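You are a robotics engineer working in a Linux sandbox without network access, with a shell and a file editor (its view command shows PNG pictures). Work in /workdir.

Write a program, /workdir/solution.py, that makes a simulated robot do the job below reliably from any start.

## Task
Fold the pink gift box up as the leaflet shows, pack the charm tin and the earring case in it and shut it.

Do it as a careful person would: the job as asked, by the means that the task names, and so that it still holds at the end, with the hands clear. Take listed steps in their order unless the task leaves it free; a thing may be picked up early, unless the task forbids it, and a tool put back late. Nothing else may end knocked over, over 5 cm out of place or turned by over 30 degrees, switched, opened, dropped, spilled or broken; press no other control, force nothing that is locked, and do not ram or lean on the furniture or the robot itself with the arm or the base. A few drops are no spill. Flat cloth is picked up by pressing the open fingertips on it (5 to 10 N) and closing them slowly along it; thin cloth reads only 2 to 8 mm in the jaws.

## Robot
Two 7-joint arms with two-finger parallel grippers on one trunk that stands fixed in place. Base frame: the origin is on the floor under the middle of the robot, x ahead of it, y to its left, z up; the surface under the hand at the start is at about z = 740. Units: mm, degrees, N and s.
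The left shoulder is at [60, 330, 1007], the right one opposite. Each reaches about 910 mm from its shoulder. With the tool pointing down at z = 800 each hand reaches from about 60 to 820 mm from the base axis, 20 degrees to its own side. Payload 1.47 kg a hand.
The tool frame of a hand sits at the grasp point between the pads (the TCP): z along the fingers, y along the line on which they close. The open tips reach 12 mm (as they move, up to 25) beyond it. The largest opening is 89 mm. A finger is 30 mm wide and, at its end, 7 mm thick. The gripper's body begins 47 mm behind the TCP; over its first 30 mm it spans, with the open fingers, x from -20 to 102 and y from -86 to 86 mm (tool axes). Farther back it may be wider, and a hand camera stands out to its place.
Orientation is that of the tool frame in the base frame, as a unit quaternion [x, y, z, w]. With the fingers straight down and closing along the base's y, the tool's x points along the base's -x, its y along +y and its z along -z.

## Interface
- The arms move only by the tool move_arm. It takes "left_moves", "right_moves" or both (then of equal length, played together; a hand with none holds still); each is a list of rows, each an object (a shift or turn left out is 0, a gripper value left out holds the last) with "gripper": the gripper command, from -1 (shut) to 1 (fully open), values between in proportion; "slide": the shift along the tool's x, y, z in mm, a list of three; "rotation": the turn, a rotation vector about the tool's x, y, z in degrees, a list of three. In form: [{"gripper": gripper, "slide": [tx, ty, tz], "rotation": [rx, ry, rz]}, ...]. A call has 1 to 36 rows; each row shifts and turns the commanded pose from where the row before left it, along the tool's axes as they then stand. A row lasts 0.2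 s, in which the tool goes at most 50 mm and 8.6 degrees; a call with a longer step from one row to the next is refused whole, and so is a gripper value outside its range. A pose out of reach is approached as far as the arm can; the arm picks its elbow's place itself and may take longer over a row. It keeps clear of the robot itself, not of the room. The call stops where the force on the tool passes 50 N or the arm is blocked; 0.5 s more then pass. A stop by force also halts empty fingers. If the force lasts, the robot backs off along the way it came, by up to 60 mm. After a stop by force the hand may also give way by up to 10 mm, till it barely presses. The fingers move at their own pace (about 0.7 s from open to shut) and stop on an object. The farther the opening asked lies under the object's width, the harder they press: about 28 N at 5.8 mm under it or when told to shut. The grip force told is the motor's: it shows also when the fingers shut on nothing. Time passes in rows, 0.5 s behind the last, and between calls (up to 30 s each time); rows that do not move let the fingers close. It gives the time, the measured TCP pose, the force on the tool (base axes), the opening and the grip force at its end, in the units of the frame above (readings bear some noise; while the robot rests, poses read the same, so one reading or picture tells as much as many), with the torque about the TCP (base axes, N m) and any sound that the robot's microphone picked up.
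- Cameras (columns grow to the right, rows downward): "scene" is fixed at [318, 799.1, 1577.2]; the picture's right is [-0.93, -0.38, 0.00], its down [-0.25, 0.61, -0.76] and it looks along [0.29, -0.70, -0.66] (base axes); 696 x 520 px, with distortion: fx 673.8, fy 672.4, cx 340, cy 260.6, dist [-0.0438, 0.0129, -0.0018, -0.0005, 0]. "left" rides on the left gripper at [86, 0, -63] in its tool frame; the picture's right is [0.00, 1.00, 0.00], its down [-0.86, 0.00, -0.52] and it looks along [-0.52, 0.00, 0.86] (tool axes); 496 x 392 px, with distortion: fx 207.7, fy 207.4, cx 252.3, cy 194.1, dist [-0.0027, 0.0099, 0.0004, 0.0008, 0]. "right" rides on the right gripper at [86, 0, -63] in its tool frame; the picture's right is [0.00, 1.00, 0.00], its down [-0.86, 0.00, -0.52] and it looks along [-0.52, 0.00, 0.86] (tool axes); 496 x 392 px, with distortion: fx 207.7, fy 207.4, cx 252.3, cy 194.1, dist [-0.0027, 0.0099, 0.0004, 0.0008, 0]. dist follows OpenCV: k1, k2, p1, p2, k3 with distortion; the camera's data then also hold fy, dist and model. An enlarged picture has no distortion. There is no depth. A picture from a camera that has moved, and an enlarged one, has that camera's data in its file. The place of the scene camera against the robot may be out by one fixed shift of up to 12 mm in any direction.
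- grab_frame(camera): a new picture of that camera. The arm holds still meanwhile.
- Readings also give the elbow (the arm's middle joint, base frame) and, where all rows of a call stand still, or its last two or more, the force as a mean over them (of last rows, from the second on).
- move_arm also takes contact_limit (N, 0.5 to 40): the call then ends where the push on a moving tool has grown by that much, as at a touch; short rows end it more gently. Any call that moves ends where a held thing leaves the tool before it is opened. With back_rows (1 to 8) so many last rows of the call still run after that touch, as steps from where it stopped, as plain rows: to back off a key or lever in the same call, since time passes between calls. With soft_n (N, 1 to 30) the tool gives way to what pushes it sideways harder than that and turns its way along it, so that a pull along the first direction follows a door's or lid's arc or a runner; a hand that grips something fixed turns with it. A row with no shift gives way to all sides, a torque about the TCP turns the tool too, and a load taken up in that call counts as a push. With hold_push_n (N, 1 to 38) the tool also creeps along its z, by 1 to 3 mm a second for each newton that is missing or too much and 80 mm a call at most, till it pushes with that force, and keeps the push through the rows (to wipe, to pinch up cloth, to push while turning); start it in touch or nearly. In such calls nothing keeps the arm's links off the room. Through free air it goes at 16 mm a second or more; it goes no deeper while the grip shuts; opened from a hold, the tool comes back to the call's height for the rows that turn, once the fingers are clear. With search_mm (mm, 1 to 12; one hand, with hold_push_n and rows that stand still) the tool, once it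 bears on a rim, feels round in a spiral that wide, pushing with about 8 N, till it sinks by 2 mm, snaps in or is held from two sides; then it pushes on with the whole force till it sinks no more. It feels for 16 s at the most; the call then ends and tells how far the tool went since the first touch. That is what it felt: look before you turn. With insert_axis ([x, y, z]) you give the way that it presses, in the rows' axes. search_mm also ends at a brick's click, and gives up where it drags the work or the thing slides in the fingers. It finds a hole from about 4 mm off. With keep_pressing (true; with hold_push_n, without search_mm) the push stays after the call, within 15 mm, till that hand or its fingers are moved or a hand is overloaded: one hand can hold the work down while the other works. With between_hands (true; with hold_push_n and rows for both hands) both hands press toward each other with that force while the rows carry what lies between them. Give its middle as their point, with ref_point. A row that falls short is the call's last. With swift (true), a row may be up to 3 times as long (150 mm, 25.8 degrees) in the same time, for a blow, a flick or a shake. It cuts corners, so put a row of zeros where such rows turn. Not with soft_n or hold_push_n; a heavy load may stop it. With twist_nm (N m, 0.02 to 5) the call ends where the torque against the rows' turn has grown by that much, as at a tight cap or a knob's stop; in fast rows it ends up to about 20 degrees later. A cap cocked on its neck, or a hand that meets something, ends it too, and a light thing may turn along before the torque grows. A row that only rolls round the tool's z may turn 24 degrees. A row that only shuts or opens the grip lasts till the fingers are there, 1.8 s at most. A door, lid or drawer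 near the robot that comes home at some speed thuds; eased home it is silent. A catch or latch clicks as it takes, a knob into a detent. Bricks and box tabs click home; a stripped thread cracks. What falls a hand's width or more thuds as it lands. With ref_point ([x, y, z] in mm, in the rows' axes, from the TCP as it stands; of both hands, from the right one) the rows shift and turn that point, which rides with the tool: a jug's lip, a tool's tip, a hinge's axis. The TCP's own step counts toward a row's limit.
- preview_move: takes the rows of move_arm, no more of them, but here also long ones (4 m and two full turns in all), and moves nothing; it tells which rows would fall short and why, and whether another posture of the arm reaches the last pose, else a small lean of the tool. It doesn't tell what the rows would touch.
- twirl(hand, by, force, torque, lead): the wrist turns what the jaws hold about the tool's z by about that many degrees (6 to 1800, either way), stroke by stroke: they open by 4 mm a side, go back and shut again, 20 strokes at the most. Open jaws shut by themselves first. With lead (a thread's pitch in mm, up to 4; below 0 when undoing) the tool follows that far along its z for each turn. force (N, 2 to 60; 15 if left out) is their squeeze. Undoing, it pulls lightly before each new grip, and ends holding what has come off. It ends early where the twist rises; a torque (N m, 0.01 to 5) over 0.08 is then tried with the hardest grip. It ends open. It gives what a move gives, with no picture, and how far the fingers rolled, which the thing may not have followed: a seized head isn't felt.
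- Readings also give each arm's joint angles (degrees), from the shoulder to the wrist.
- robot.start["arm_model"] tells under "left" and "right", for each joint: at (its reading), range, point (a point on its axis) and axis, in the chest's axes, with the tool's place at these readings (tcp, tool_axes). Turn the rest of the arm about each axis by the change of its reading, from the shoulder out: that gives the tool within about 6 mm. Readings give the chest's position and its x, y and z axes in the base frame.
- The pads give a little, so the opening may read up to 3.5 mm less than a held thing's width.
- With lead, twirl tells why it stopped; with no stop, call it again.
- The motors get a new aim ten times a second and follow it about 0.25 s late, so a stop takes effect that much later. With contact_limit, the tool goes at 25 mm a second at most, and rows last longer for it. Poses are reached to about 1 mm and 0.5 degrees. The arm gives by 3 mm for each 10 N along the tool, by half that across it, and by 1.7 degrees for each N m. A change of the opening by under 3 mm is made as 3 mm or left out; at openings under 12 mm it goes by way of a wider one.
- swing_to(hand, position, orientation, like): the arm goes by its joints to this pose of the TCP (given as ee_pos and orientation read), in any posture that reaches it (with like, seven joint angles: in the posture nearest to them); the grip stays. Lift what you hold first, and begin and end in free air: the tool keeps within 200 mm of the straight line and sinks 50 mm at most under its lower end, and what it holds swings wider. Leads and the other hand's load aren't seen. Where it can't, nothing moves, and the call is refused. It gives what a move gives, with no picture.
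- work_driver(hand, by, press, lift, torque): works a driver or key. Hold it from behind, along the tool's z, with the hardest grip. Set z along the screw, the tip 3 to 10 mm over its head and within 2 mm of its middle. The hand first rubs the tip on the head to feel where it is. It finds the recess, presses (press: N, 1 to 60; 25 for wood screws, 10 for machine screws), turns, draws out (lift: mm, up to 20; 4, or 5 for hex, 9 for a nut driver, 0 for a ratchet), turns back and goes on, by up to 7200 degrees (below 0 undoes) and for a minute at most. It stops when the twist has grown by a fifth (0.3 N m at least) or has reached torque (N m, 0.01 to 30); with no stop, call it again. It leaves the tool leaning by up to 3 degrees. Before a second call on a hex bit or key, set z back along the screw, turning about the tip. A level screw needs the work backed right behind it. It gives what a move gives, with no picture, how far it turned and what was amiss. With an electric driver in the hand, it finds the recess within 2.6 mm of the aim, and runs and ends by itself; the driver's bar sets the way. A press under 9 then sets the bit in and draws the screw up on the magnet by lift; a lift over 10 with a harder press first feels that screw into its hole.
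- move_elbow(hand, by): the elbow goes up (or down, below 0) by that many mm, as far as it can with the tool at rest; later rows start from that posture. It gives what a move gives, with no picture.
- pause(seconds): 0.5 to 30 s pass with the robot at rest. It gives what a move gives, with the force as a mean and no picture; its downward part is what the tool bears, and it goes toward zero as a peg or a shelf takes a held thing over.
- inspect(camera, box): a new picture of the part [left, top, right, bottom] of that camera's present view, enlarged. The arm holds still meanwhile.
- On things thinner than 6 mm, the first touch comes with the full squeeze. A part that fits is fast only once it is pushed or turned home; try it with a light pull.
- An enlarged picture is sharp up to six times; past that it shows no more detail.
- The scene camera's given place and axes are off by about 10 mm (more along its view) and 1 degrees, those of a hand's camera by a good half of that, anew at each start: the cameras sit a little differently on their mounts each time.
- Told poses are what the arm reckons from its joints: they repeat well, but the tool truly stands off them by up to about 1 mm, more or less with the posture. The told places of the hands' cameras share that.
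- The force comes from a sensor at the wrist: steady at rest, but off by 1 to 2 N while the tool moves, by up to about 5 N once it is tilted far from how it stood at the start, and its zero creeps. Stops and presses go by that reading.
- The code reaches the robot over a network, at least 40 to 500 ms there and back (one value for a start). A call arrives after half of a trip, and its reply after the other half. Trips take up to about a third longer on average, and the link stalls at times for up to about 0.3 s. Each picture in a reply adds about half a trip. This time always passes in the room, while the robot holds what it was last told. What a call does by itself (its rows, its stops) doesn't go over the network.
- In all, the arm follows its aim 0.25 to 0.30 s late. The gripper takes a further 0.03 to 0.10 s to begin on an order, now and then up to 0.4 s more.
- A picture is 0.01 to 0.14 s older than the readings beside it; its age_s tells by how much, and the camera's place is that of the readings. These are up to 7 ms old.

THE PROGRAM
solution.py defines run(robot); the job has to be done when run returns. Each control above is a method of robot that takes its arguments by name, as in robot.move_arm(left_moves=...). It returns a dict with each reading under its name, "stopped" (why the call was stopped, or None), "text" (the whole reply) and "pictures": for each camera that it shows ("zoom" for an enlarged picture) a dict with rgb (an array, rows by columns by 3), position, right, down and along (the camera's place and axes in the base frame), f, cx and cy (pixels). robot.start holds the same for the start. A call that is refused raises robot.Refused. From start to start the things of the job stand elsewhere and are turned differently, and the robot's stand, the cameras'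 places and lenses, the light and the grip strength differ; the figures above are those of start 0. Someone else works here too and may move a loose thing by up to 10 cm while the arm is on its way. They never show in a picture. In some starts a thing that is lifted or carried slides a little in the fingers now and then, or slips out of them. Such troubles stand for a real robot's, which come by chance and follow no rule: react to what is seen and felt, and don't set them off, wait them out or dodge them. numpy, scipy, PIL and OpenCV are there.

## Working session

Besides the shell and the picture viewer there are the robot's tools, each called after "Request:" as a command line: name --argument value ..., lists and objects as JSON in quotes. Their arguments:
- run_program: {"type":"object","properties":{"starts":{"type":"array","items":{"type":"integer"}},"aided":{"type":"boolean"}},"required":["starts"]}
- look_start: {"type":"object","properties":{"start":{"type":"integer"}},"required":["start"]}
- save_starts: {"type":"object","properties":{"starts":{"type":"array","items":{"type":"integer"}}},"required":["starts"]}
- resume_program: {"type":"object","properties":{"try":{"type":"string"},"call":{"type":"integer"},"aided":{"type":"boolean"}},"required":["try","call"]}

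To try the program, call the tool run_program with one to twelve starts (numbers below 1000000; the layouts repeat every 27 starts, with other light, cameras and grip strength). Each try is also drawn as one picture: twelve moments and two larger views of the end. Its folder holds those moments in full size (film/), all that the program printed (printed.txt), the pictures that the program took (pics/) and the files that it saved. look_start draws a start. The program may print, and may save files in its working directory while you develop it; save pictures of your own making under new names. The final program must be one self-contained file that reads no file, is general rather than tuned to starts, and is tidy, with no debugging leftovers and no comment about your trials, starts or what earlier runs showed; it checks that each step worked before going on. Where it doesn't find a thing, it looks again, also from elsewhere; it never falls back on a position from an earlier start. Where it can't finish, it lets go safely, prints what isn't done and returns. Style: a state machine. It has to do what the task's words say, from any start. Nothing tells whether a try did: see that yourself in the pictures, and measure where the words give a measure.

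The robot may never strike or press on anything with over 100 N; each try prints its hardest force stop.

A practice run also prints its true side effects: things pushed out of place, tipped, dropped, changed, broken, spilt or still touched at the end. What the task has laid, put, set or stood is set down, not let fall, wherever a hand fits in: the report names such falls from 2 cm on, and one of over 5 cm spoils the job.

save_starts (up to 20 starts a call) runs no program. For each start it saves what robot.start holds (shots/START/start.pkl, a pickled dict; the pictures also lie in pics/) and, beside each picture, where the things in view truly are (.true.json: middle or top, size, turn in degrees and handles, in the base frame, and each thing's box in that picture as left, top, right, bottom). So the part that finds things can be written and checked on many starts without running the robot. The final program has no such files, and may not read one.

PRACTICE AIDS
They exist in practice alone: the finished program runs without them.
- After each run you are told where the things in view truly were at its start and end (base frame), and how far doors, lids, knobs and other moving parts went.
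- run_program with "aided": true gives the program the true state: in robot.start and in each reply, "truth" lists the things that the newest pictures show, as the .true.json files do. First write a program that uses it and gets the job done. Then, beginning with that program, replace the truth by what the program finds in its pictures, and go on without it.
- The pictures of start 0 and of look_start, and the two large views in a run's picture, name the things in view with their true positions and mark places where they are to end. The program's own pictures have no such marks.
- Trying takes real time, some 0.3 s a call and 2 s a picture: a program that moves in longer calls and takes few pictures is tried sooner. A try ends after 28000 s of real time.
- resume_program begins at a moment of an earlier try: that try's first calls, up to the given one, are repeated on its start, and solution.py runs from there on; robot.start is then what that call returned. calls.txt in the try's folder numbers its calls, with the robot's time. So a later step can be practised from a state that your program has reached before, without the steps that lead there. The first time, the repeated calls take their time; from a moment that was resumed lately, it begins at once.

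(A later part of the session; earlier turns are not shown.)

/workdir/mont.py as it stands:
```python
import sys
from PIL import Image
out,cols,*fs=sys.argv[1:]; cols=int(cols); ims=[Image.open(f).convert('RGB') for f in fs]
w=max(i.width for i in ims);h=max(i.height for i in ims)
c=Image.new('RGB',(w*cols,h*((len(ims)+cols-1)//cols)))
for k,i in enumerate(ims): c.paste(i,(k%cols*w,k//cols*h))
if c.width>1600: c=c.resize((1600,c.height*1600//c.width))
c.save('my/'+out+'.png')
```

```bash
cd /workdir && cat src/h_job.py; grep -n "==" logs/126.txt | cut -c1-150 | tail -30
```

```text
# ----------------------------------------------------------------------------------- the job

DRAG_MIDDLE, DRAG_GAIN = np.array([0.0, 30.0, CARD]), 1.15
CLEARANCE = 100.0
OVERVIEW = np.array([640.0, 0.0, TABLE + 340])
PLACES = {TIN: (LEFT, np.array([38.0, 3.0, CARD])), CASE: (RIGHT, np.array([-31.0, 3.0, CARD]))}
DOUBLE_WALL = {'front wall': 89.5, 'wall top': 90.5, 'inner wall': 89, 'left front ear': 90, 'right front ear': 90}
MOST_TRIES = 6
Step = namedtuple('Step', 'words folds', defaults=((),))
STEPS = {
    'survey': Step('finding the blank'),
    'clear_space': Step('making room'),
    'place_blank': Step('placing the blank'),
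    'fold_sides': Step('folding the sides', ('left side', 'right side')),
    'fold_ears': Step('folding the ears', [name for name in PANELS if name.endswith(('side', 'ear'))]),
    'roll_front_wall': Step('locking the front wall',
                            ('left side', 'right side', 'front wall', 'wall top', 'inner wall')),
    'fold_wings': Step("folding the lid's wings", ('left wing', 'right wing')),
    'turn_box': Step('turning the box'),
    'fold_flap': Step('folding the flap', ('flap',)),
    'raise_back_wall': Step('raising the back wall', ('back wall', 'lid')),
    'pack_tin': Step('packing the charm tin'),
    'pack_case': Step('packing the earring case'),
    'check_contents': Step('checking the contents'),
    'shut_lid': Step('shutting the lid', ('back wall', 'lid', 'flap'))}


def between(start, goal, shift, turn):
    """The box after a part of its shift and of its turn from `start` to `goal`."""
    yaw = start.yaw + wrap(goal.yaw - start.yaw) * turn
    middle = start.place(DRAG_MIDDLE) * (1 - shift) + goal.place(DRAG_MIDDLE) * shift
    x, y, _ = middle - turn_z(yaw) @ DRAG_MIDDLE
    return Box(x, y, wrap(yaw), start.folds)


def next_drag(start, goal):
    """The parts of the way to `goal` that one drag covers."""
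    way = np.linalg.norm(goal.place(DRAG_MIDDLE) - start.place(DRAG_MIDDLE))
    return min(DRAG_GAIN, 120 / max(way, 1)), min(DRAG_GAIN, 60 / max(abs(wrap(goal.yaw - start.yaw)), 1))


def clearance(point, boxes):
    outlines = (panel.outline.astype(np.float32) for panel in PANELS.values())
    hull = cv2.convexHull(np.concatenate(list(outlines)))
    return min(-cv2.pointPolygonTest(hull, tuple(box.local(point)[:2]), True) for box in boxes)


class Job(Carrier):
    """The state machine. Each state does a step, checks it, and returns the next state."""

    def __init__(self, robot):
        super().__init__(robot)
        self.folding_place = self.packing_place = None
        self.drags = 0

    def survey(self):
        """Find the blank, the table's edge and the items, and fit the hand cameras on the blank."""
        views = []
        for hand in HANDS:
            self.arms.swing(hand, REST[hand])
            views.append(self.view(hand))
        for hand in HANDS:
            self.go(hand, camera_pose(hand, OVERVIEW + OUTWARD[hand] * 190))
            views.append(self.view(hand))
        self.box = locate(views, Box(550, 0, 0), np.arange(0, 360, 5))
        if abs(self.box.y) > 400 or self.box.x > 800:
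            raise Trouble('no blank lies within reach')
        for hand in HANDS:
            self.rest(OTHER[hand])
            out, middle = OUTWARD[hand], self.box.place((0, 45, 320))
            middle = middle + out * max(0, -80 - middle @ out)
            for offset, camera, lean in ((X * 50 + out * 70, X, 18), (out * 130, out, 0), (out * -60, -out, 0)):
                self.go(hand, camera_pose(hand, middle + offset, camera, lean))
                views.append(self.view(hand))
        self.rest(RIGHT)
        self.box = locate(views[2:], self.box, np.arange(0, 360, 4))
        self.box, _ = fit(views, self.box, mounts=self.mounts, reaches=(14, 10, 5, 3, 2))
        if min(fit([view for view in views if view.camera == hand], self.box, reaches=(2,))[1] for hand in HANDS) < 0.7:
            raise Trouble('the flat blank is not to be seen')
        self.note_items(views)
        edge = table_edge(views)
        self.folding_place = Box(np.clip(edge + 118, 430, max(505, edge + 85)), 0, -90)
        self.packing_place = Box(max(505, edge + 95), -20, 0)
        return self.clear_space

    def space_needed(self):
        """Places that the blank and the box will pass through."""
        boxes = [self.box]
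        for _ in range(5):
            start = boxes[-1]
            shift, turn = np.minimum(next_drag(start, self.folding_place), 1)
            boxes += [between(start, self.folding_place, shift * part, turn * part) for part in (0.25, 0.5, 0.75, 1)]
        return boxes + [between(self.folding_place, self.packing_place, part, part) for part in np.linspace(0, 1, 7)]

    def clear_space(self):
        """Set aside an item that lies where the blank or the hands will go."""
        needed = self.space_needed()
        for item in PLACES:
            if item not in self.seen:
                self.search(item)
        for item, other in ((TIN, CASE), (CASE, TIN)):
            if clearance(self.seen[item].p, needed) > CLEARANCE:
                continue
            hand = LEFT if self.seen[item].p[1] > self.seen[other].p[1] else RIGHT
            spots = [np.array([x, y * OUTWARD[hand][1], TABLE]) for x in range(int(self.packing_place.x), 730, 15)
                     for y in range(200, 441, 15)]
            spots = [spot for spot in spots if np.linalg.norm(spot - self.seen[other].p) > 120]
            spot = max(spots, key=lambda spot: 10 * min(clearance(spot, needed), CLEARANCE + 15)
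                       - np.linalg.norm(spot - self.seen[item].p))
            if clearance(spot, needed) < clearance(self.seen[item].p, needed) + 10:
                continue
            self.take(hand, item)
            self.move_over(hand, spot)
            self.rest(hand)
        return self.place_blank

    def place_blank(self):
        """Drag the blank with two fingertips until its front end overhangs the table's edge."""
        hand = LEFT if self.box.y > 0 else RIGHT
        self.go(OTHER[hand], self.beside(OTHER[hand]))
        self.note_items([self.look(hand)])
        start, goal = self.box, self.folding_place
        slack = np.clip(self.drags - 4, 0, 4)
        if start.is_near(goal, 10 + slack, 4 + slack):
            self.drags = 0
            return self.fold_sides
        self.drags += 1
        if self.drags % 14 == 0:
            raise Trouble('the blank does not follow the fingers')
        if self.drags < 8 and min(clearance(seen.p, self.space_needed()) for seen in self.seen.values()) < 45:
            return self.clear_space
        span, spread, ahead = (48, 15, 0) if self.loose_folds() else (115, 0, 45)
        shift, turn = next_drag(start, goal)
        way = [between(start, goal, shift * part, turn * part) for part in np.linspace(0, 1, 5)]
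        paths = {}
        for hand in HANDS:
            outward = OUTWARD[hand] @ way[2].axes
            paths[hand] = []
            for box in way:
                point = box.place(DRAG_MIDDLE + outward * span)
                back = level(SHOULDER[hand] - point)
                lean = unit(back) * np.clip((np.linalg.norm(back) - 600) / 4.7, 0, 28) + box.axes @ outward * spread
                paths[hand].append(on_surface(point, downward(turn_z(ahead * SIDE[hand]) @ box.axes @ outward, lean)))
        self.press({hand: path[0] for hand, path in paths.items()}, 10)
        self.arms.move_both({hand: [pose._replace(p=pose.p + self.arms.aim[hand].p - path[0].p) for pose in path[1:]]
                             + STILL for hand, path in paths.items()}, step=5.5)
        self.arms.move_both({hand: [Pose(self.arms.aim[hand].p + Z * 40)] for hand in HANDS}, step=15)
        self.box = between(start, goal, shift / DRAG_GAIN, turn / DRAG_GAIN)
        return self.place_blank

    def fold_up(self, hand, name, middle, length, top, rest):
        """Raise a panel that the other hand holds, and check that it stays near `rest` degrees."""
        panel = PANELS[name]
        hinge = panel.hinge + middle
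        if self.box.folds[name] < 20:
            self.lift_edge(hand, hinge, panel.outward, length)
        self.sweep(hand, hinge, panel.outward, length, top, rest - 15)
        self.box = self.box.folded({name: rest})
        self.look(hand, max(hinge[1] - 40, 30), [name])
        if self.box.folds[name] < rest - 15:
            raise Trouble(f'the {name} is not up')

    def is_astray(self):
        """A front end that is still low must leave a finger room between the table and the trunk."""
        if self.box.folds['front wall'] < 30 and abs(self.box.x - self.folding_place.x) > 14:
            return True
        return not self.box.is_near(self.folding_place, 25, 10)

    def fold_sides(self):
        if self.is_astray():
            return self.place_blank
        for hand in (RIGHT, LEFT):
            if self.box.folds[hand + ' side'] < 50:
                self.hold_flat(OTHER[hand])
                self.fold_up(hand, hand + ' side', 0 * Y, 51, 136, 69)
        return self.fold_ears

    def fold_ears(self):
        if self.is_astray():
            return self.place_blank
        for hand in (LEFT, RIGHT):
            ears = {FRONT: hand + ' front ear', BACK: hand + ' back ear'}
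            due = {end: name for end, name in ears.items() if self.box.folds[name] < 60}
            if not due:
                continue
            self.hold_flat(OTHER[hand])
            for end in due:
                self.sweep_ear(hand, end, 160 if end == FRONT else 179)
            self.box = self.box.folded({hand + ' side': 55, **{name: 85 + 6 * end for end, name in due.items()}})
            self.look(hand, read=[hand + ' side', *due.values()])
            if min(self.box.folds[name] for name in due.values()) < 60:
                raise Trouble(f'a {hand} ear is not folded in')
        self.stand_sides()
        self.box = self.box.folded({hand + ' side': 69 for hand in HANDS})
        self.go(LEFT, self.beside(LEFT))
        self.look(RIGHT)
        return self.roll_front_wall

    def roll_front_wall(self):
        if self.is_astray():
            return self.place_blank
        self.hold(LEFT, (-48, 20, CARD), -X, (-15, 0), force=20)
        wall, curl = self.box.folds['front wall'], self.box.folds['wall top'] + self.box.folds['inner wall']
        self.reach_front_end()
        if curl < 55:
            self.crease_front_wall()
            self.box = self.box.folded({'front wall': 45})
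            self.hold_by_back_ears()
            self.bend_wall_top()
        else:
            self.hold_by_back_ears()
            self.raise_curled_wall()
        self.box = self.box.folded({'wall top': 35, 'inner wall': 20})
        self.check_back_ears()
        self.box = self.box.folded({'front wall': 50, 'wall top': 40, 'inner wall': 55})
        self.pinch_inner_wall()
        stood_before = wall > 80 and curl > 160
        if self.press_tabs_home() < 2 and not stood_before:
            raise Trouble('the tabs have not clicked into their slots')
        self.box = self.box.folded({**DOUBLE_WALL, 'left side': 90, 'right side': 90})
        self.go(LEFT, self.beside(LEFT))
        self.look(RIGHT)
        self.box, self.locked = self.box.folded(DOUBLE_WALL), DOUBLE_WALL
        return self.fold_wings

    def fold_wings(self):
        for hand in (RIGHT, LEFT):
            if self.box.folds[hand + ' wing'] < 75:
                self.hold_flat(OTHER[hand], 190)
                self.fold_up(hand, hand + ' wing', WING_MIDDLE * Y, 42.6, 176, 90)
        return self.turn_box

    def turn_box(self):
        """Turn the box side-on, where one hand reaches its front and the other its lid."""
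        self.rest(LEFT)
        self.look(RIGHT)
        if not self.box.is_near(self.packing_place, 15, 6):
            self.carry_by_front_wall(self.packing_place.folded(self.box.folds))
            self.look(RIGHT)
        if not self.box.is_near(self.packing_place, 15, 6):
            raise Trouble('the box has not followed the hand')
        return self.fold_flap

    def fold_flap(self):
        """The flap is overbent only a little: its spring against the front wall keeps the lid shut."""
        if self.box.folds['flap'] < 45:
            self.hold(RIGHT, (0, 165, CARD), X, (0, -18), y=200)
            self.fold_up(LEFT, 'flap', 0 * X, 43.4, 120, 60)
        return self.raise_back_wall

    def raise_back_wall(self):
        if self.box.lid_rise() < 22:
            self.hold_front_wall(90)
            self.headroom = OVER_LID
            self.lift_lid_by_flap()
            self.crease_back_wall()
            self.box = self.box.folded({'back wall': 35, 'lid': 6})
            self.look(LEFT, 60, ['back wall', 'lid'])
        if self.box.lid_rise() < 22:
            raise Trouble('the back wall is not up')
        return self.pack_tin

    def way_to_place(self, item):
        return level(PLACES[item][1] - self.box.local(self.seen[item].p))

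    def is_packed(self, item):
        """The item lies flat in its place, clear of where the flap and the wings go down."""
        slack = WING_HINGE - 4 - abs(PLACES[item][1][0]) - item.length / 2
        return (np.abs(self.way_to_place(item)[:2]) < (slack, 18)).all() and self.seen[item].misfit < FLAT

    def carry_in(self, item):
        """Carry an item low over the table to the box, and over the wall to its place."""
        hand, place = PLACES[item]
        self.take(hand, item)
        start, axes = self.seen[item].p, self.box.axes @ downward(X)
        gate = self.box.place((165, 0, 0) if hand == LEFT else (place[0], -140, 0))
        if not self.floor_at(start):
            self.carry_to(hand, start, 14)
            if hand == LEFT:
                self.carry_to(hand, (gate[0], start[1]), 14, axes)
            self.carry_to(hand, gate, 14, axes)
        self.carry_to(hand, self.arms.aim[hand].p, 66)
        self.carry_to(hand, self.box.place(place) - self.offset_in_hand(hand), 66, axes)
        self.set_down(hand)
        self.seen[item] = find_top(self.view(hand), item, CARD) or self.seen[item]
        self.look(hand)
        if not self.is_packed(item):
            self.search(item)

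    def stroke_into_place(self, item):
        """Hold the box with the right hand; the left one strokes the item, leaning clear of the right."""
        self.hold_front_wall(20)
        seen, way = self.seen[item], self.box.axes @ self.way_to_place(item)
        across = turn_z(seen.heading) @ Y
        if seen.misfit == FLAT and abs(way @ across) < 20:
            way = across * np.copysign(35, across @ (self.box.origin - seen.p))
        start = np.clip(self.box.local(seen.p), (-60, -37, CARD), (60, 42, CARD))
        self.stroke(LEFT, item, self.box.place(start), way, 8 - start[1] / 4)
        self.rest(RIGHT)
        self.look(LEFT)
        self.search(item)

    def pack(self, item):
        for _ in range(4):
            if self.is_packed(item):
                return
            if self.floor_at(self.seen[item].p):
                self.stroke_into_place(item)
            else:
                self.carry_in(item)
        if not self.is_packed(item):
            raise Trouble(f'the {item.name} does not lie in its place')

    def pack_tin(self):
        self.pack(TIN)
        return self.pack_case

    def pack_case(self):
        self.pack(CASE)
        return self.check_contents

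    def check_contents(self):
        """Look at both items once more, as one may have been shifted while the other went in."""
        for _ in range(3):
            for item in PLACES:
                self.search(item)
            if all(map(self.is_packed, PLACES)):
                return self.shut_lid
            for item in PLACES:
                self.pack(item)
        raise Trouble('the items do not stay in their places')

    def is_tucked(self):
        return self.box.folds['back wall'] > 75 and self.box.folds['back wall'] + self.box.folds['lid'] > 163

    def shut_lid(self):
        if not self.is_tucked():
            self.hold_front_wall(20)
            self.lower_lid()
            self.tuck_flap()
            self.box = self.box.folded({'back wall': 88, 'lid': 93, 'flap': 87})
            self.rest(RIGHT)
            self.look(LEFT, 0, ['back wall', 'lid'])
        if self.is_tucked():
            self.press_lid_flush()
            self.look(LEFT, 0, ['back wall', 'lid'])
        if not self.is_tucked():
            raise Trouble('the lid has not stayed shut')
        self.rest(LEFT)
        return None

    def recover(self, step):
        """Let go, and find out how the box stands and where any item that was lost lies."""
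        lost = [item for item in self.in_hand.values() if item]
        self.let_go()
        if self.folding_place:
            self.find_box([name for name in step.folds if name not in self.locked])
        for item in lost:
            self.search(item)

    def run(self, state):
        """Step through the states; one that meets trouble is tried again from a safe pose."""
        troubles, upset = Counter(), False
        while state and troubles[state] < MOST_TRIES:
            step = STEPS[state.__name__]
            try:
                if upset:
                    self.recover(step)
                state, upset = state(), False
            except (Trouble, self.robot.Refused) as trouble:
                print(f'Trouble in {step.words}: {trouble}')
                troubles[state] += 1
                upset = True
        if state:
            self.give_up(step)

    def give_up(self, step):
        steps = list(STEPS.values())
        print('Not done:', '; '.join(later.words for later in steps[steps.index(step):]))
        try:
            self.let_go()
        except (Trouble, self.robot.Refused) as trouble:
            print('The hands may not be clear:', trouble)


def run(robot):
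    job = Job(robot)
    job.run(job.survey)
2:26 == survey P1 442.0 [ 0.1 -0.2 -0.2 -2.3  9.  -6.5] [0.6 0.6 0.4 1.1 3.7 1.4] -> clear_space | true [551.0, 3.0, 741.0] 29.0 err[0.  0.3] 0.1 
6:39 == clear_space -> place_blank | true [551.0, 3.0, 741.0] 29.0 err[0.  0.3] 0.1 
9:50 == place_blank -> place_blank | true [514.0, -38.0, 742.0] 0.0 err[-53.5 -11.5] -23.1 
12:59 == place_blank -> place_blank | true [488.0, -36.0, 742.0] -34.0 err[-38.2 -20.2] -17.7 
15:70 == place_blank -> place_blank | true [453.0, -10.0, 742.0] -79.0 err[ -8.5 -10.3] -6.7 
18:79 == place_blank -> place_blank | true [447.0, -2.0, 742.0] -88.0 err[-2. -5.] -2.0 
20:82 == place_blank -> fold_sides | true [447.0, -2.0, 742.0] -88.0 err[-0.6 -0.8] 0.2 
31:113 == fold_sides -> fold_ears | true [447.0, -2.0, 741.0] -88.0 err[ 0.1 -1. ] 0.3 RS=72/72 LS=72/72
42:140 == fold_ears -> roll_front_wall | true [445.0, -2.0, 742.0] -88.0 err[-1.3  0.2] 0.0 RS=73/73 RFE=78/79 RBE=90/91 LS=72/72 LFE=80/80 LBE=90/91
53:177 == roll_front_wall -> fold_wings | true [445.0, 0.0, 742.0] -88.0 err[-0.5 -0.5] 0.1 FW=90/90 WT=94/90 IW=86/89 RS=91/91 RFE=90/90 RBE=90/91 LS
64:209 == fold_wings -> turn_box | true [444.0, 0.0, 742.0] -88.0 err[-0.  -0.8] 0.4 FW=90/90 WT=94/90 IW=86/89 RS=91/91 RW=90/78 RFE=90/90 RBE=90/91 
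68:220 == turn_box -> fold_flap | true [504.0, -21.0, 742.0] 0.0 err[0. 1.] -0.1 FW=90/90 WT=92/90 IW=88/89 RS=91/91 RW=90/90 RFE=90/90 RBE=90/91 LS=9
74:236 == fold_flap -> raise_back_wall | true [505.0, -21.0, 742.0] 0.0 err[-0.8 -0.2] -0.1 FW=90/90 WT=92/90 IW=88/89 F=61/62 RS=91/86 RW=90/90 RFE=9
80:251 == raise_back_wall -> pack_tin | true [504.0, -23.0, 742.0] 0.0 err[ 0.1 -1.1] 0.2 FW=90/90 WT=91/90 IW=88/89 BW=34/35 LID=2/5 F=61/60 RS=91/91
86:271 == pack_tin -> pack_case | true [504.0, -23.0, 741.0] 0.0 err[ 0.1 -0.3] 0.1 FW=89/90 WT=91/90 IW=88/89 BW=32/31 LID=1/2 F=61/59 RS=91/91 RW=90
```

```bash
cd /workdir && sed -n '86,140p' logs/126.txt | cut -c1-260; cat runs/076_start9/printed.txt | tail -20 | cut -c1-200; cat replay.py t32.py; cat solution.py
```

```text
271 == pack_tin -> pack_case | true [504.0, -23.0, 741.0] 0.0 err[ 0.1 -0.3] 0.1 FW=89/90 WT=91/90 IW=88/89 BW=32/31 LID=1/2 F=61/59 RS=91/91 RW=90/91 RFE=90/90 RBE=90/90 LS=91/91 LW=90/91 LFE=90/90 LBE=90/90
278 take[('charm', array([545.1, -21.2]), 5.2, [547.0, -21.0, 751.0]), ('earri', array([ 666.2, -267.3]), 3.4, [666.0, -266.0, 749.0])] r[ 161.8 -244.1    4.2] F[-0.8  0.3  0.2] oF[ 0.3  0.3 -0.3] w45.2 | true [504.0, -23.0, 741.0] 0.0 err[ 0.1 -0.3] 0.1 FW=89
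282 offset_in_hand[-1.5 -0.  -0. ] r[ -31.1 -139.6   69.8] F[-0.8  0.1  0.3] oF[ 0.3  0.2 -0.3] w45.2 | true [504.0, -23.0, 741.0] 0.0 err[ 0.1 -0.3] 0.1 FW=89/90 WT=91/90 IW=88/89 BW=32/31 LID=1/2 F=61/59 RS=91/91 RW=90/91 RFE=90/90 RBE=90/90 LS=91/91 LW=90/9
283    !! DROP earring case (-31, -84)
285 pack_case TROUBLE the earring case is not in the fingers | true [504.0, -23.0, 741.0] 0.0 err[ 0.1 -0.3] 0.1 FW=90/90 WT=91/90 IW=88/89 BW=32/31 LID=1/2 F=61/59 RS=91/91 RW=90/91 RFE=90/90 RBE=90/90 LS=91/91 LW=90/91 LFE=90/90 LBE=90/90
290 look 0.93 | true [504.0, -23.0, 741.0] 0.0 err[-0.1 -0.5] 0.0 FW=90/90 WT=91/90 IW=88/89 BW=32/31 LID=1/2 F=61/61 RS=91/91 RW=90/90 RFE=90/90 RBE=90/89 LS=91/91 LW=90/89 LFE=90/90 LBE=90/90
294 search[('charm', array([545.1, -21.2]), 5.2, [547.0, -21.0, 751.0]), ('earri', array([ 473.2, -151.9]), 0, [473.0, -152.0, 748.0])] | true [504.0, -23.0, 741.0] 0.0 err[-0.1 -0.5] 0.0 FW=90/90 WT=91/90 IW=88/89 BW=32/31 LID=1/2 F=61/61 RS=91/91 RW=90/90 RF
294 recover | true [504.0, -23.0, 741.0] 0.0 err[-0.1 -0.5] 0.0 FW=90/90 WT=91/90 IW=88/89 BW=32/31 LID=1/2 F=61/61 RS=91/91 RW=90/90 RFE=90/90 RBE=90/89 LS=91/91 LW=90/89 LFE=90/90 LBE=90/90
298 stroke[('charm', array([545.1, -21.2]), 5.2, [547.0, -21.0, 751.0]), ('earri', array([ 473.2, -170.5]), inf, [389.0, -178.0, 748.0])] r[ -29.8 -148.7   57.3] F[-0.7  0.2  0.5] oF[ 0.3  0.2 -0.1] w0.0 | true [504.0, -23.0, 741.0] 0.0 err[-0.1 -0.5] 0.0 FW=9
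344 search TROUBLE the earring case is not to be seen | true [504.0, -23.0, 741.0] 0.0 err[-0.1 -0.5] 0.0 FW=90/90 WT=91/90 IW=88/89 BW=32/31 LID=1/2 F=61/61 RS=91/91 RW=90/90 RFE=90/90 RBE=90/89 LS=91/91 LW=90/89 LFE=90/90 LBE=90/90
344 take TROUBLE the earring case is not to be seen | true [504.0, -23.0, 741.0] 0.0 err[-0.1 -0.5] 0.0 FW=90/90 WT=91/90 IW=88/89 BW=32/31 LID=1/2 F=61/61 RS=91/91 RW=90/90 RFE=90/90 RBE=90/89 LS=91/91 LW=90/89 LFE=90/90 LBE=90/90
344 pack_case TROUBLE the earring case is not to be seen | true [504.0, -23.0, 741.0] 0.0 err[-0.1 -0.5] 0.0 FW=90/90 WT=91/90 IW=88/89 BW=32/31 LID=1/2 F=61/61 RS=91/91 RW=90/90 RFE=90/90 RBE=90/89 LS=91/91 LW=90/89 LFE=90/90 LBE=90/90
349 look 0.95 | true [504.0, -23.0, 741.0] 0.0 err[ 0.2 -0.5] 0.1 FW=90/90 WT=91/90 IW=88/89 BW=32/31 LID=1/2 F=61/60 RS=91/91 RW=90/91 RFE=90/90 RBE=90/89 LS=91/91 LW=90/90 LFE=90/90 LBE=90/90
349 recover | true [504.0, -23.0, 741.0] 0.0 err[ 0.2 -0.5] 0.1 FW=90/90 WT=91/90 IW=88/89 BW=32/31 LID=1/2 F=61/60 RS=91/91 RW=90/91 RFE=90/90 RBE=90/89 LS=91/91 LW=90/90 LFE=90/90 LBE=90/90
399 search TROUBLE the earring case is not to be seen | true [504.0, -23.0, 741.0] 0.0 err[ 0.2 -0.5] 0.1 FW=90/90 WT=91/90 IW=88/89 BW=32/31 LID=1/2 F=61/60 RS=91/91 RW=90/91 RFE=90/90 RBE=90/89 LS=91/91 LW=90/90 LFE=90/90 LBE=90/90
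399 take TROUBLE the earring case is not to be seen | true [504.0, -23.0, 741.0] 0.0 err[ 0.2 -0.5] 0.1 FW=90/90 WT=91/90 IW=88/89 BW=32/31 LID=1/2 F=61/60 RS=91/91 RW=90/91 RFE=90/90 RBE=90/89 LS=91/91 LW=90/90 LFE=90/90 LBE=90/90
399 pack_case TROUBLE the earring case is not to be seen | true [504.0, -23.0, 741.0] 0.0 err[ 0.2 -0.5] 0.1 FW=90/90 WT=91/90 IW=88/89 BW=32/31 LID=1/2 F=61/60 RS=91/91 RW=90/91 RFE=90/90 RBE=90/89 LS=91/91 LW=90/90 LFE=90/90 LBE=90/90
404 look 0.93 | true [504.0, -23.0, 741.0] 0.0 err[-0.  -0.5] 0.1 FW=90/90 WT=91/90 IW=88/89 BW=32/31 LID=1/2 F=61/59 RS=91/91 RW=90/91 RFE=90/90 RBE=90/89 LS=91/91 LW=90/90 LFE=90/90 LBE=90/89
404 recover | true [504.0, -23.0, 741.0] 0.0 err[-0.  -0.5] 0.1 FW=90/90 WT=91/90 IW=88/89 BW=32/31 LID=1/2 F=61/59 RS=91/91 RW=90/91 RFE=90/90 RBE=90/89 LS=91/91 LW=90/90 LFE=90/90 LBE=90/89
454 search TROUBLE the earring case is not to be seen | true [504.0, -23.0, 741.0] 0.0 err[-0.  -0.5] 0.1 FW=90/90 WT=91/90 IW=88/89 BW=32/31 LID=1/2 F=61/59 RS=91/91 RW=90/91 RFE=90/90 RBE=90/89 LS=91/91 LW=90/90 LFE=90/90 LBE=90/89
454 take TROUBLE the earring case is not to be seen | true [504.0, -23.0, 741.0] 0.0 err[-0.  -0.5] 0.1 FW=90/90 WT=91/90 IW=88/89 BW=32/31 LID=1/2 F=61/59 RS=91/91 RW=90/91 RFE=90/90 RBE=90/89 LS=91/91 LW=90/90 LFE=90/90 LBE=90/89
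454 pack_case TROUBLE the earring case is not to be seen | true [504.0, -23.0, 741.0] 0.0 err[-0.  -0.5] 0.1 FW=90/90 WT=91/90 IW=88/89 BW=32/31 LID=1/2 F=61/59 RS=91/91 RW=90/91 RFE=90/90 RBE=90/89 LS=91/91 LW=90/90 LFE=90/90 LBE=90/89
459 look 0.93 | true [504.0, -23.0, 741.0] 0.0 err[ 0.2 -0.4] 0.1 FW=90/90 WT=91/90 IW=88/89 BW=32/31 LID=1/2 F=61/60 RS=91/91 RW=90/91 RFE=90/90 RBE=90/89 LS=91/91 LW=90/90 LFE=90/90 LBE=90/89
459 recover | true [504.0, -23.0, 741.0] 0.0 err[ 0.2 -0.4] 0.1 FW=90/90 WT=91/90 IW=88/89 BW=32/31 LID=1/2 F=61/60 RS=91/91 RW=90/91 RFE=90/90 RBE=90/89 LS=91/91 LW=90/90 LFE=90/90 LBE=90/89
509 search TROUBLE the earring case is not to be seen | true [504.0, -23.0, 741.0] 0.0 err[ 0.2 -0.4] 0.1 FW=90/90 WT=91/90 IW=88/89 BW=32/31 LID=1/2 F=61/60 RS=91/91 RW=90/91 RFE=90/90 RBE=90/89 LS=91/91 LW=90/90 LFE=90/90 LBE=90/89
509 take TROUBLE the earring case is not to be seen | true [504.0, -23.0, 741.0] 0.0 err[ 0.2 -0.4] 0.1 FW=90/90 WT=91/90 IW=88/89 BW=32/31 LID=1/2 F=61/60 RS=91/91 RW=90/91 RFE=90/90 RBE=90/89 LS=91/91 LW=90/90 LFE=90/90 LBE=90/89
509 pack_case TROUBLE the earring case is not to be seen | true [504.0, -23.0, 741.0] 0.0 err[ 0.2 -0.4] 0.1 FW=90/90 WT=91/90 IW=88/89 BW=32/31 LID=1/2 F=61/60 RS=91/91 RW=90/91 RFE=90/90 RBE=90/89 LS=91/91 LW=90/90 LFE=90/90 LBE=90/89
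514 look 0.95 | true [504.0, -23.0, 741.0] 0.0 err[ 0.2 -0.9] 0.1 FW=90/90 WT=91/90 IW=88/89 BW=32/32 LID=1/2 F=61/59 RS=91/91 RW=90/91 RFE=90/90 RBE=90/89 LS=91/91 LW=90/90 LFE=90/90 LBE=90/89
514 recover | true [504.0, -23.0, 741.0] 0.0 err[ 0.2 -0.9] 0.1 FW=90/90 WT=91/90 IW=88/89 BW=32/32 LID=1/2 F=61/59 RS=91/91 RW=90/91 RFE=90/90 RBE=90/89 LS=91/91 LW=90/90 LFE=90/90 LBE=90/89
564 search TROUBLE the earring case is not to be seen | true [504.0, -23.0, 741.0] 0.0 err[ 0.2 -0.9] 0.1 FW=90/90 WT=91/90 IW=88/89 BW=32/32 LID=1/2 F=61/59 RS=91/91 RW=90/91 RFE=90/90 RBE=90/89 LS=91/91 LW=90/90 LFE=90/90 LBE=90/89
564 take TROUBLE the earring case is not to be seen | true [504.0, -23.0, 741.0] 0.0 err[ 0.2 -0.9] 0.1 FW=90/90 WT=91/90 IW=88/89 BW=32/32 LID=1/2 F=61/59 RS=91/91 RW=90/91 RFE=90/90 RBE=90/89 LS=91/91 LW=90/90 LFE=90/90 LBE=90/89
564 pack_case TROUBLE the earring case is not to be seen | true [504.0, -23.0, 741.0] 0.0 err[ 0.2 -0.9] 0.1 FW=90/90 WT=91/90 IW=88/89 BW=32/32 LID=1/2 F=61/59 RS=91/91 RW=90/91 RFE=90/90 RBE=90/89 LS=91/91 LW=90/90 LFE=90/90 LBE=90/89
567 end t=1176 Mon Dec 28 01:33:47 2026 | true [504.0, -23.0, 741.0] 0.0 err[ 0.2 -0.9] 0.1 FW=90/90 WT=91/90 IW=88/89 BW=32/32 LID=1/2 F=61/59 RS=91/91 RW=90/91 RFE=90/90 RBE=90/89 LS=91/91 LW=90/90 LFE=90/90 LBE=90/89
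log 126
Trouble in packing the earring case: the earring case is not in the fingers
Trouble in packing the earring case: the earring case is not to be seen
Trouble in packing the earring case: the earring case is not to be seen
Trouble in packing the earring case: the earring case is not to be seen
Trouble in packing the earring case: the earring case is not to be seen
Trouble in packing the earring case: the earring case is not to be seen
Not done: packing the earring case; checking the contents; shutting the lid
from dev import *
for f in sorted(glob.glob('/workdir/src/[e-h]_*.py')): exec(open(f).read())
import os
def names(run): return [os.path.basename(f)[:-4] for f in sorted(glob.glob(f'/workdir/runs/{run}/pics/*.png')) if not os.path.basename(f).startswith('000')]
def calibrate(run):
    c=f'/workdir/data/mounts_{run}.pkl'
    if os.path.exists(c): return pickle.load(open(c,'rb'))
    views=[load(run,n) for n in names(run)[:10]]
    box=locate(views[:4],Box(550,0,0),np.arange(0,360,5)); box=locate(views[2:],box,np.arange(0,360,4))
    mounts={h:np.zeros(6) for h in HANDS}; box,_=fit(views,box,mounts=mounts,reaches=(14,10,5,3,2))
    pickle.dump(mounts,open(c,'wb')); return mounts
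class Fake(Job):
    def __init__(s,run): s.mounts=calibrate(run); s.run_=run; s.locked=DOUBLE_WALL
    def go(s,*a): pass
    def view(s,h): return load(s.run_,s.pic,s.mounts[s.pic.split('_')[1]])
from replay import *
run='075_start5'; m=calibrate(run); ns=names(run)[-6:]
for n in ns:
    v=load(run,n,m[n.split('_')[1]]); near=np.array([474.6,-161.6,740])
    print(n,np.round(v.eye),find_top(v,CASE),find_overturned(v,CASE,near),find_upended(v,CASE,near))
os.system('python mont.py c11d 2 '+' '.join(f'runs/{run}/pics/{n}.png' for n in ns[-2:]))
exec(open('/workdir/devrun.py').read())
DROPS={5:[-88],9:[-84],12:[-90],10:[-86]}
def run(robot):
    todo=[(-31,y) for y in DROPS[this_start()]]
    def carry_to(s,hand,point,height,axes=None):
        item=s.in_hand[hand]
        if height==66 and axes is not None and item is CASE and todo:
            at=todo.pop(0); Job.carry_to(s,hand,s.box.place((*at,0)),66,axes)
            s.robot.say('   !! DROP',item.name,at); s.arms.grip(hand,WIDE); s.arms.grip(hand,SHUT); s.check_grip(hand)
        return Job.carry_to(s,hand,point,height,axes)
    Dev.carry_to=carry_to
    devrun(robot)
```

```bash
cd /workdir && ls runs/076_start9/ runs/076_start9/film; ls runs/076_start9/pics | grep png | awk -F_ '$1>270' | head -50 | tr '\n' ' '; sed -n 335,360p <(cat src/a_head.py src/b_arms.py src/c_box.py src/d_vision.py)
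```

```text
runs/076_start9/:
calls.txt
film
film.png
pics
printed.txt
solution.py

runs/076_start9/film:
00_0s.png
01_46s.png
02_85s.png
03_134s.png
04_199s.png
05_288s.png
06_404s.png
07_556s.png
08_766s.png
09_897s.png
10_1050s.png
11_1177s.png
278_left.png 285_left.png 294_left.png 299_left.png 307_left.png 313_left.png 315_left.png 320_right.png 327_right.png 335_left.png 340_right.png 346_right.png 348_right.png 350_right.png 354_left.png 359_right.png 363_left.png 367_right.png 369_right.png 373_left.png 378_right.png 382_left.png 384_left.png 386_left.png 388_left.png 390_left.png 392_left.png 397_left.png 402_right.png 404_right.png 406_right.png 408_right.png 412_left.png 416_right.png 420_left.png 424_right.png 426_right.png 431_left.png 435_right.png 439_left.png 441_left.png 443_left.png 445_left.png 447_left.png 449_left.png 454_left.png 459_right.png 461_right.png 463_right.png 465_right.png 

# ------------------------------------------------------------------------------------ vision

MAP_CORNER, MAP_SIZE, MAP_STEP = np.array([0.0, -760.0]), (380, 290), 4.0
FAR_LIMIT = 1010.0
PINK, DARK = 0.09, 0.18


class View:
    """A picture in colours relative to the table's, with the camera that took it."""

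    def __init__(self, camera, picture, mount=np.zeros(6)):
        self.camera, self.picture = camera, picture
        self.remount(mount)
        rgb = picture['rgb'].astype(np.float32)
        self.shape = rgb.shape[:2]
        xs, ys = np.meshgrid(np.arange(420, 800, 6.0), np.arange(-480, 450, 6.0))
        seen = self.sample(rgb, self.project(np.stack([xs, ys, xs * 0 + TABLE], -1))).reshape(-1, 3)
        seen = seen[seen[:, 1] > 0]
        low, high = np.percentile(seen[:, 1], [75, 95]) if len(seen) else (0, 0)
        white = np.median(seen[(seen[:, 1] >= low) & (seen[:, 1] <= high)], axis=0) if len(seen) else 255
        self.colour = rgb / np.float32(white)
        red, green, blue = np.moveaxis(self.colour, -1, 0)
        self.pink = red - green
        self.lit = (self.colour.max(axis=-1) > 0.3).astype(np.float32)
```

```bash
cd /workdir && grep -n "" runs/076_start9/calls.txt | sed -n '335,362p' | cut -c1-200; python mont.py c12a 2 runs/076_start9/pics/346_right.png runs/076_start9/pics/348_right.png runs/076_start9/pics/340_right.png runs/076_start9/pics/350_right.png
```

```text
335:335 778.9 s move_arm
336:336 779.1 s grab_frame
337:337 781.9 s move_arm
338:338 782.0 s grab_frame
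339:339 785.5 s move_arm
340:340 785.6 s grab_frame
341:341 788.3 s move_arm
342:342 788.4 s grab_frame
343:343 791.1 s move_arm
344:344 791.2 s grab_frame
345:345 794.0 s move_arm
346:346 795.2 s move_arm
347:347 797.5 s swing_to
348:348 801.1 s move_arm
349:349 801.2 s grab_frame
350:350 803.3 s move_arm
351:351 804.8 s swing_to
352:352 808.1 s move_arm
353:353 808.2 s grab_frame
354:354 811.7 s move_arm
355:355 811.8 s grab_frame
356:356 814.4 s move_arm
357:357 814.5 s grab_frame
358:358 817.2 s move_arm
359:359 817.3 s grab_frame
360:360 819.8 s move_arm
361:361 821.3 s swing_to
362:362 824.7 s move_arm
```

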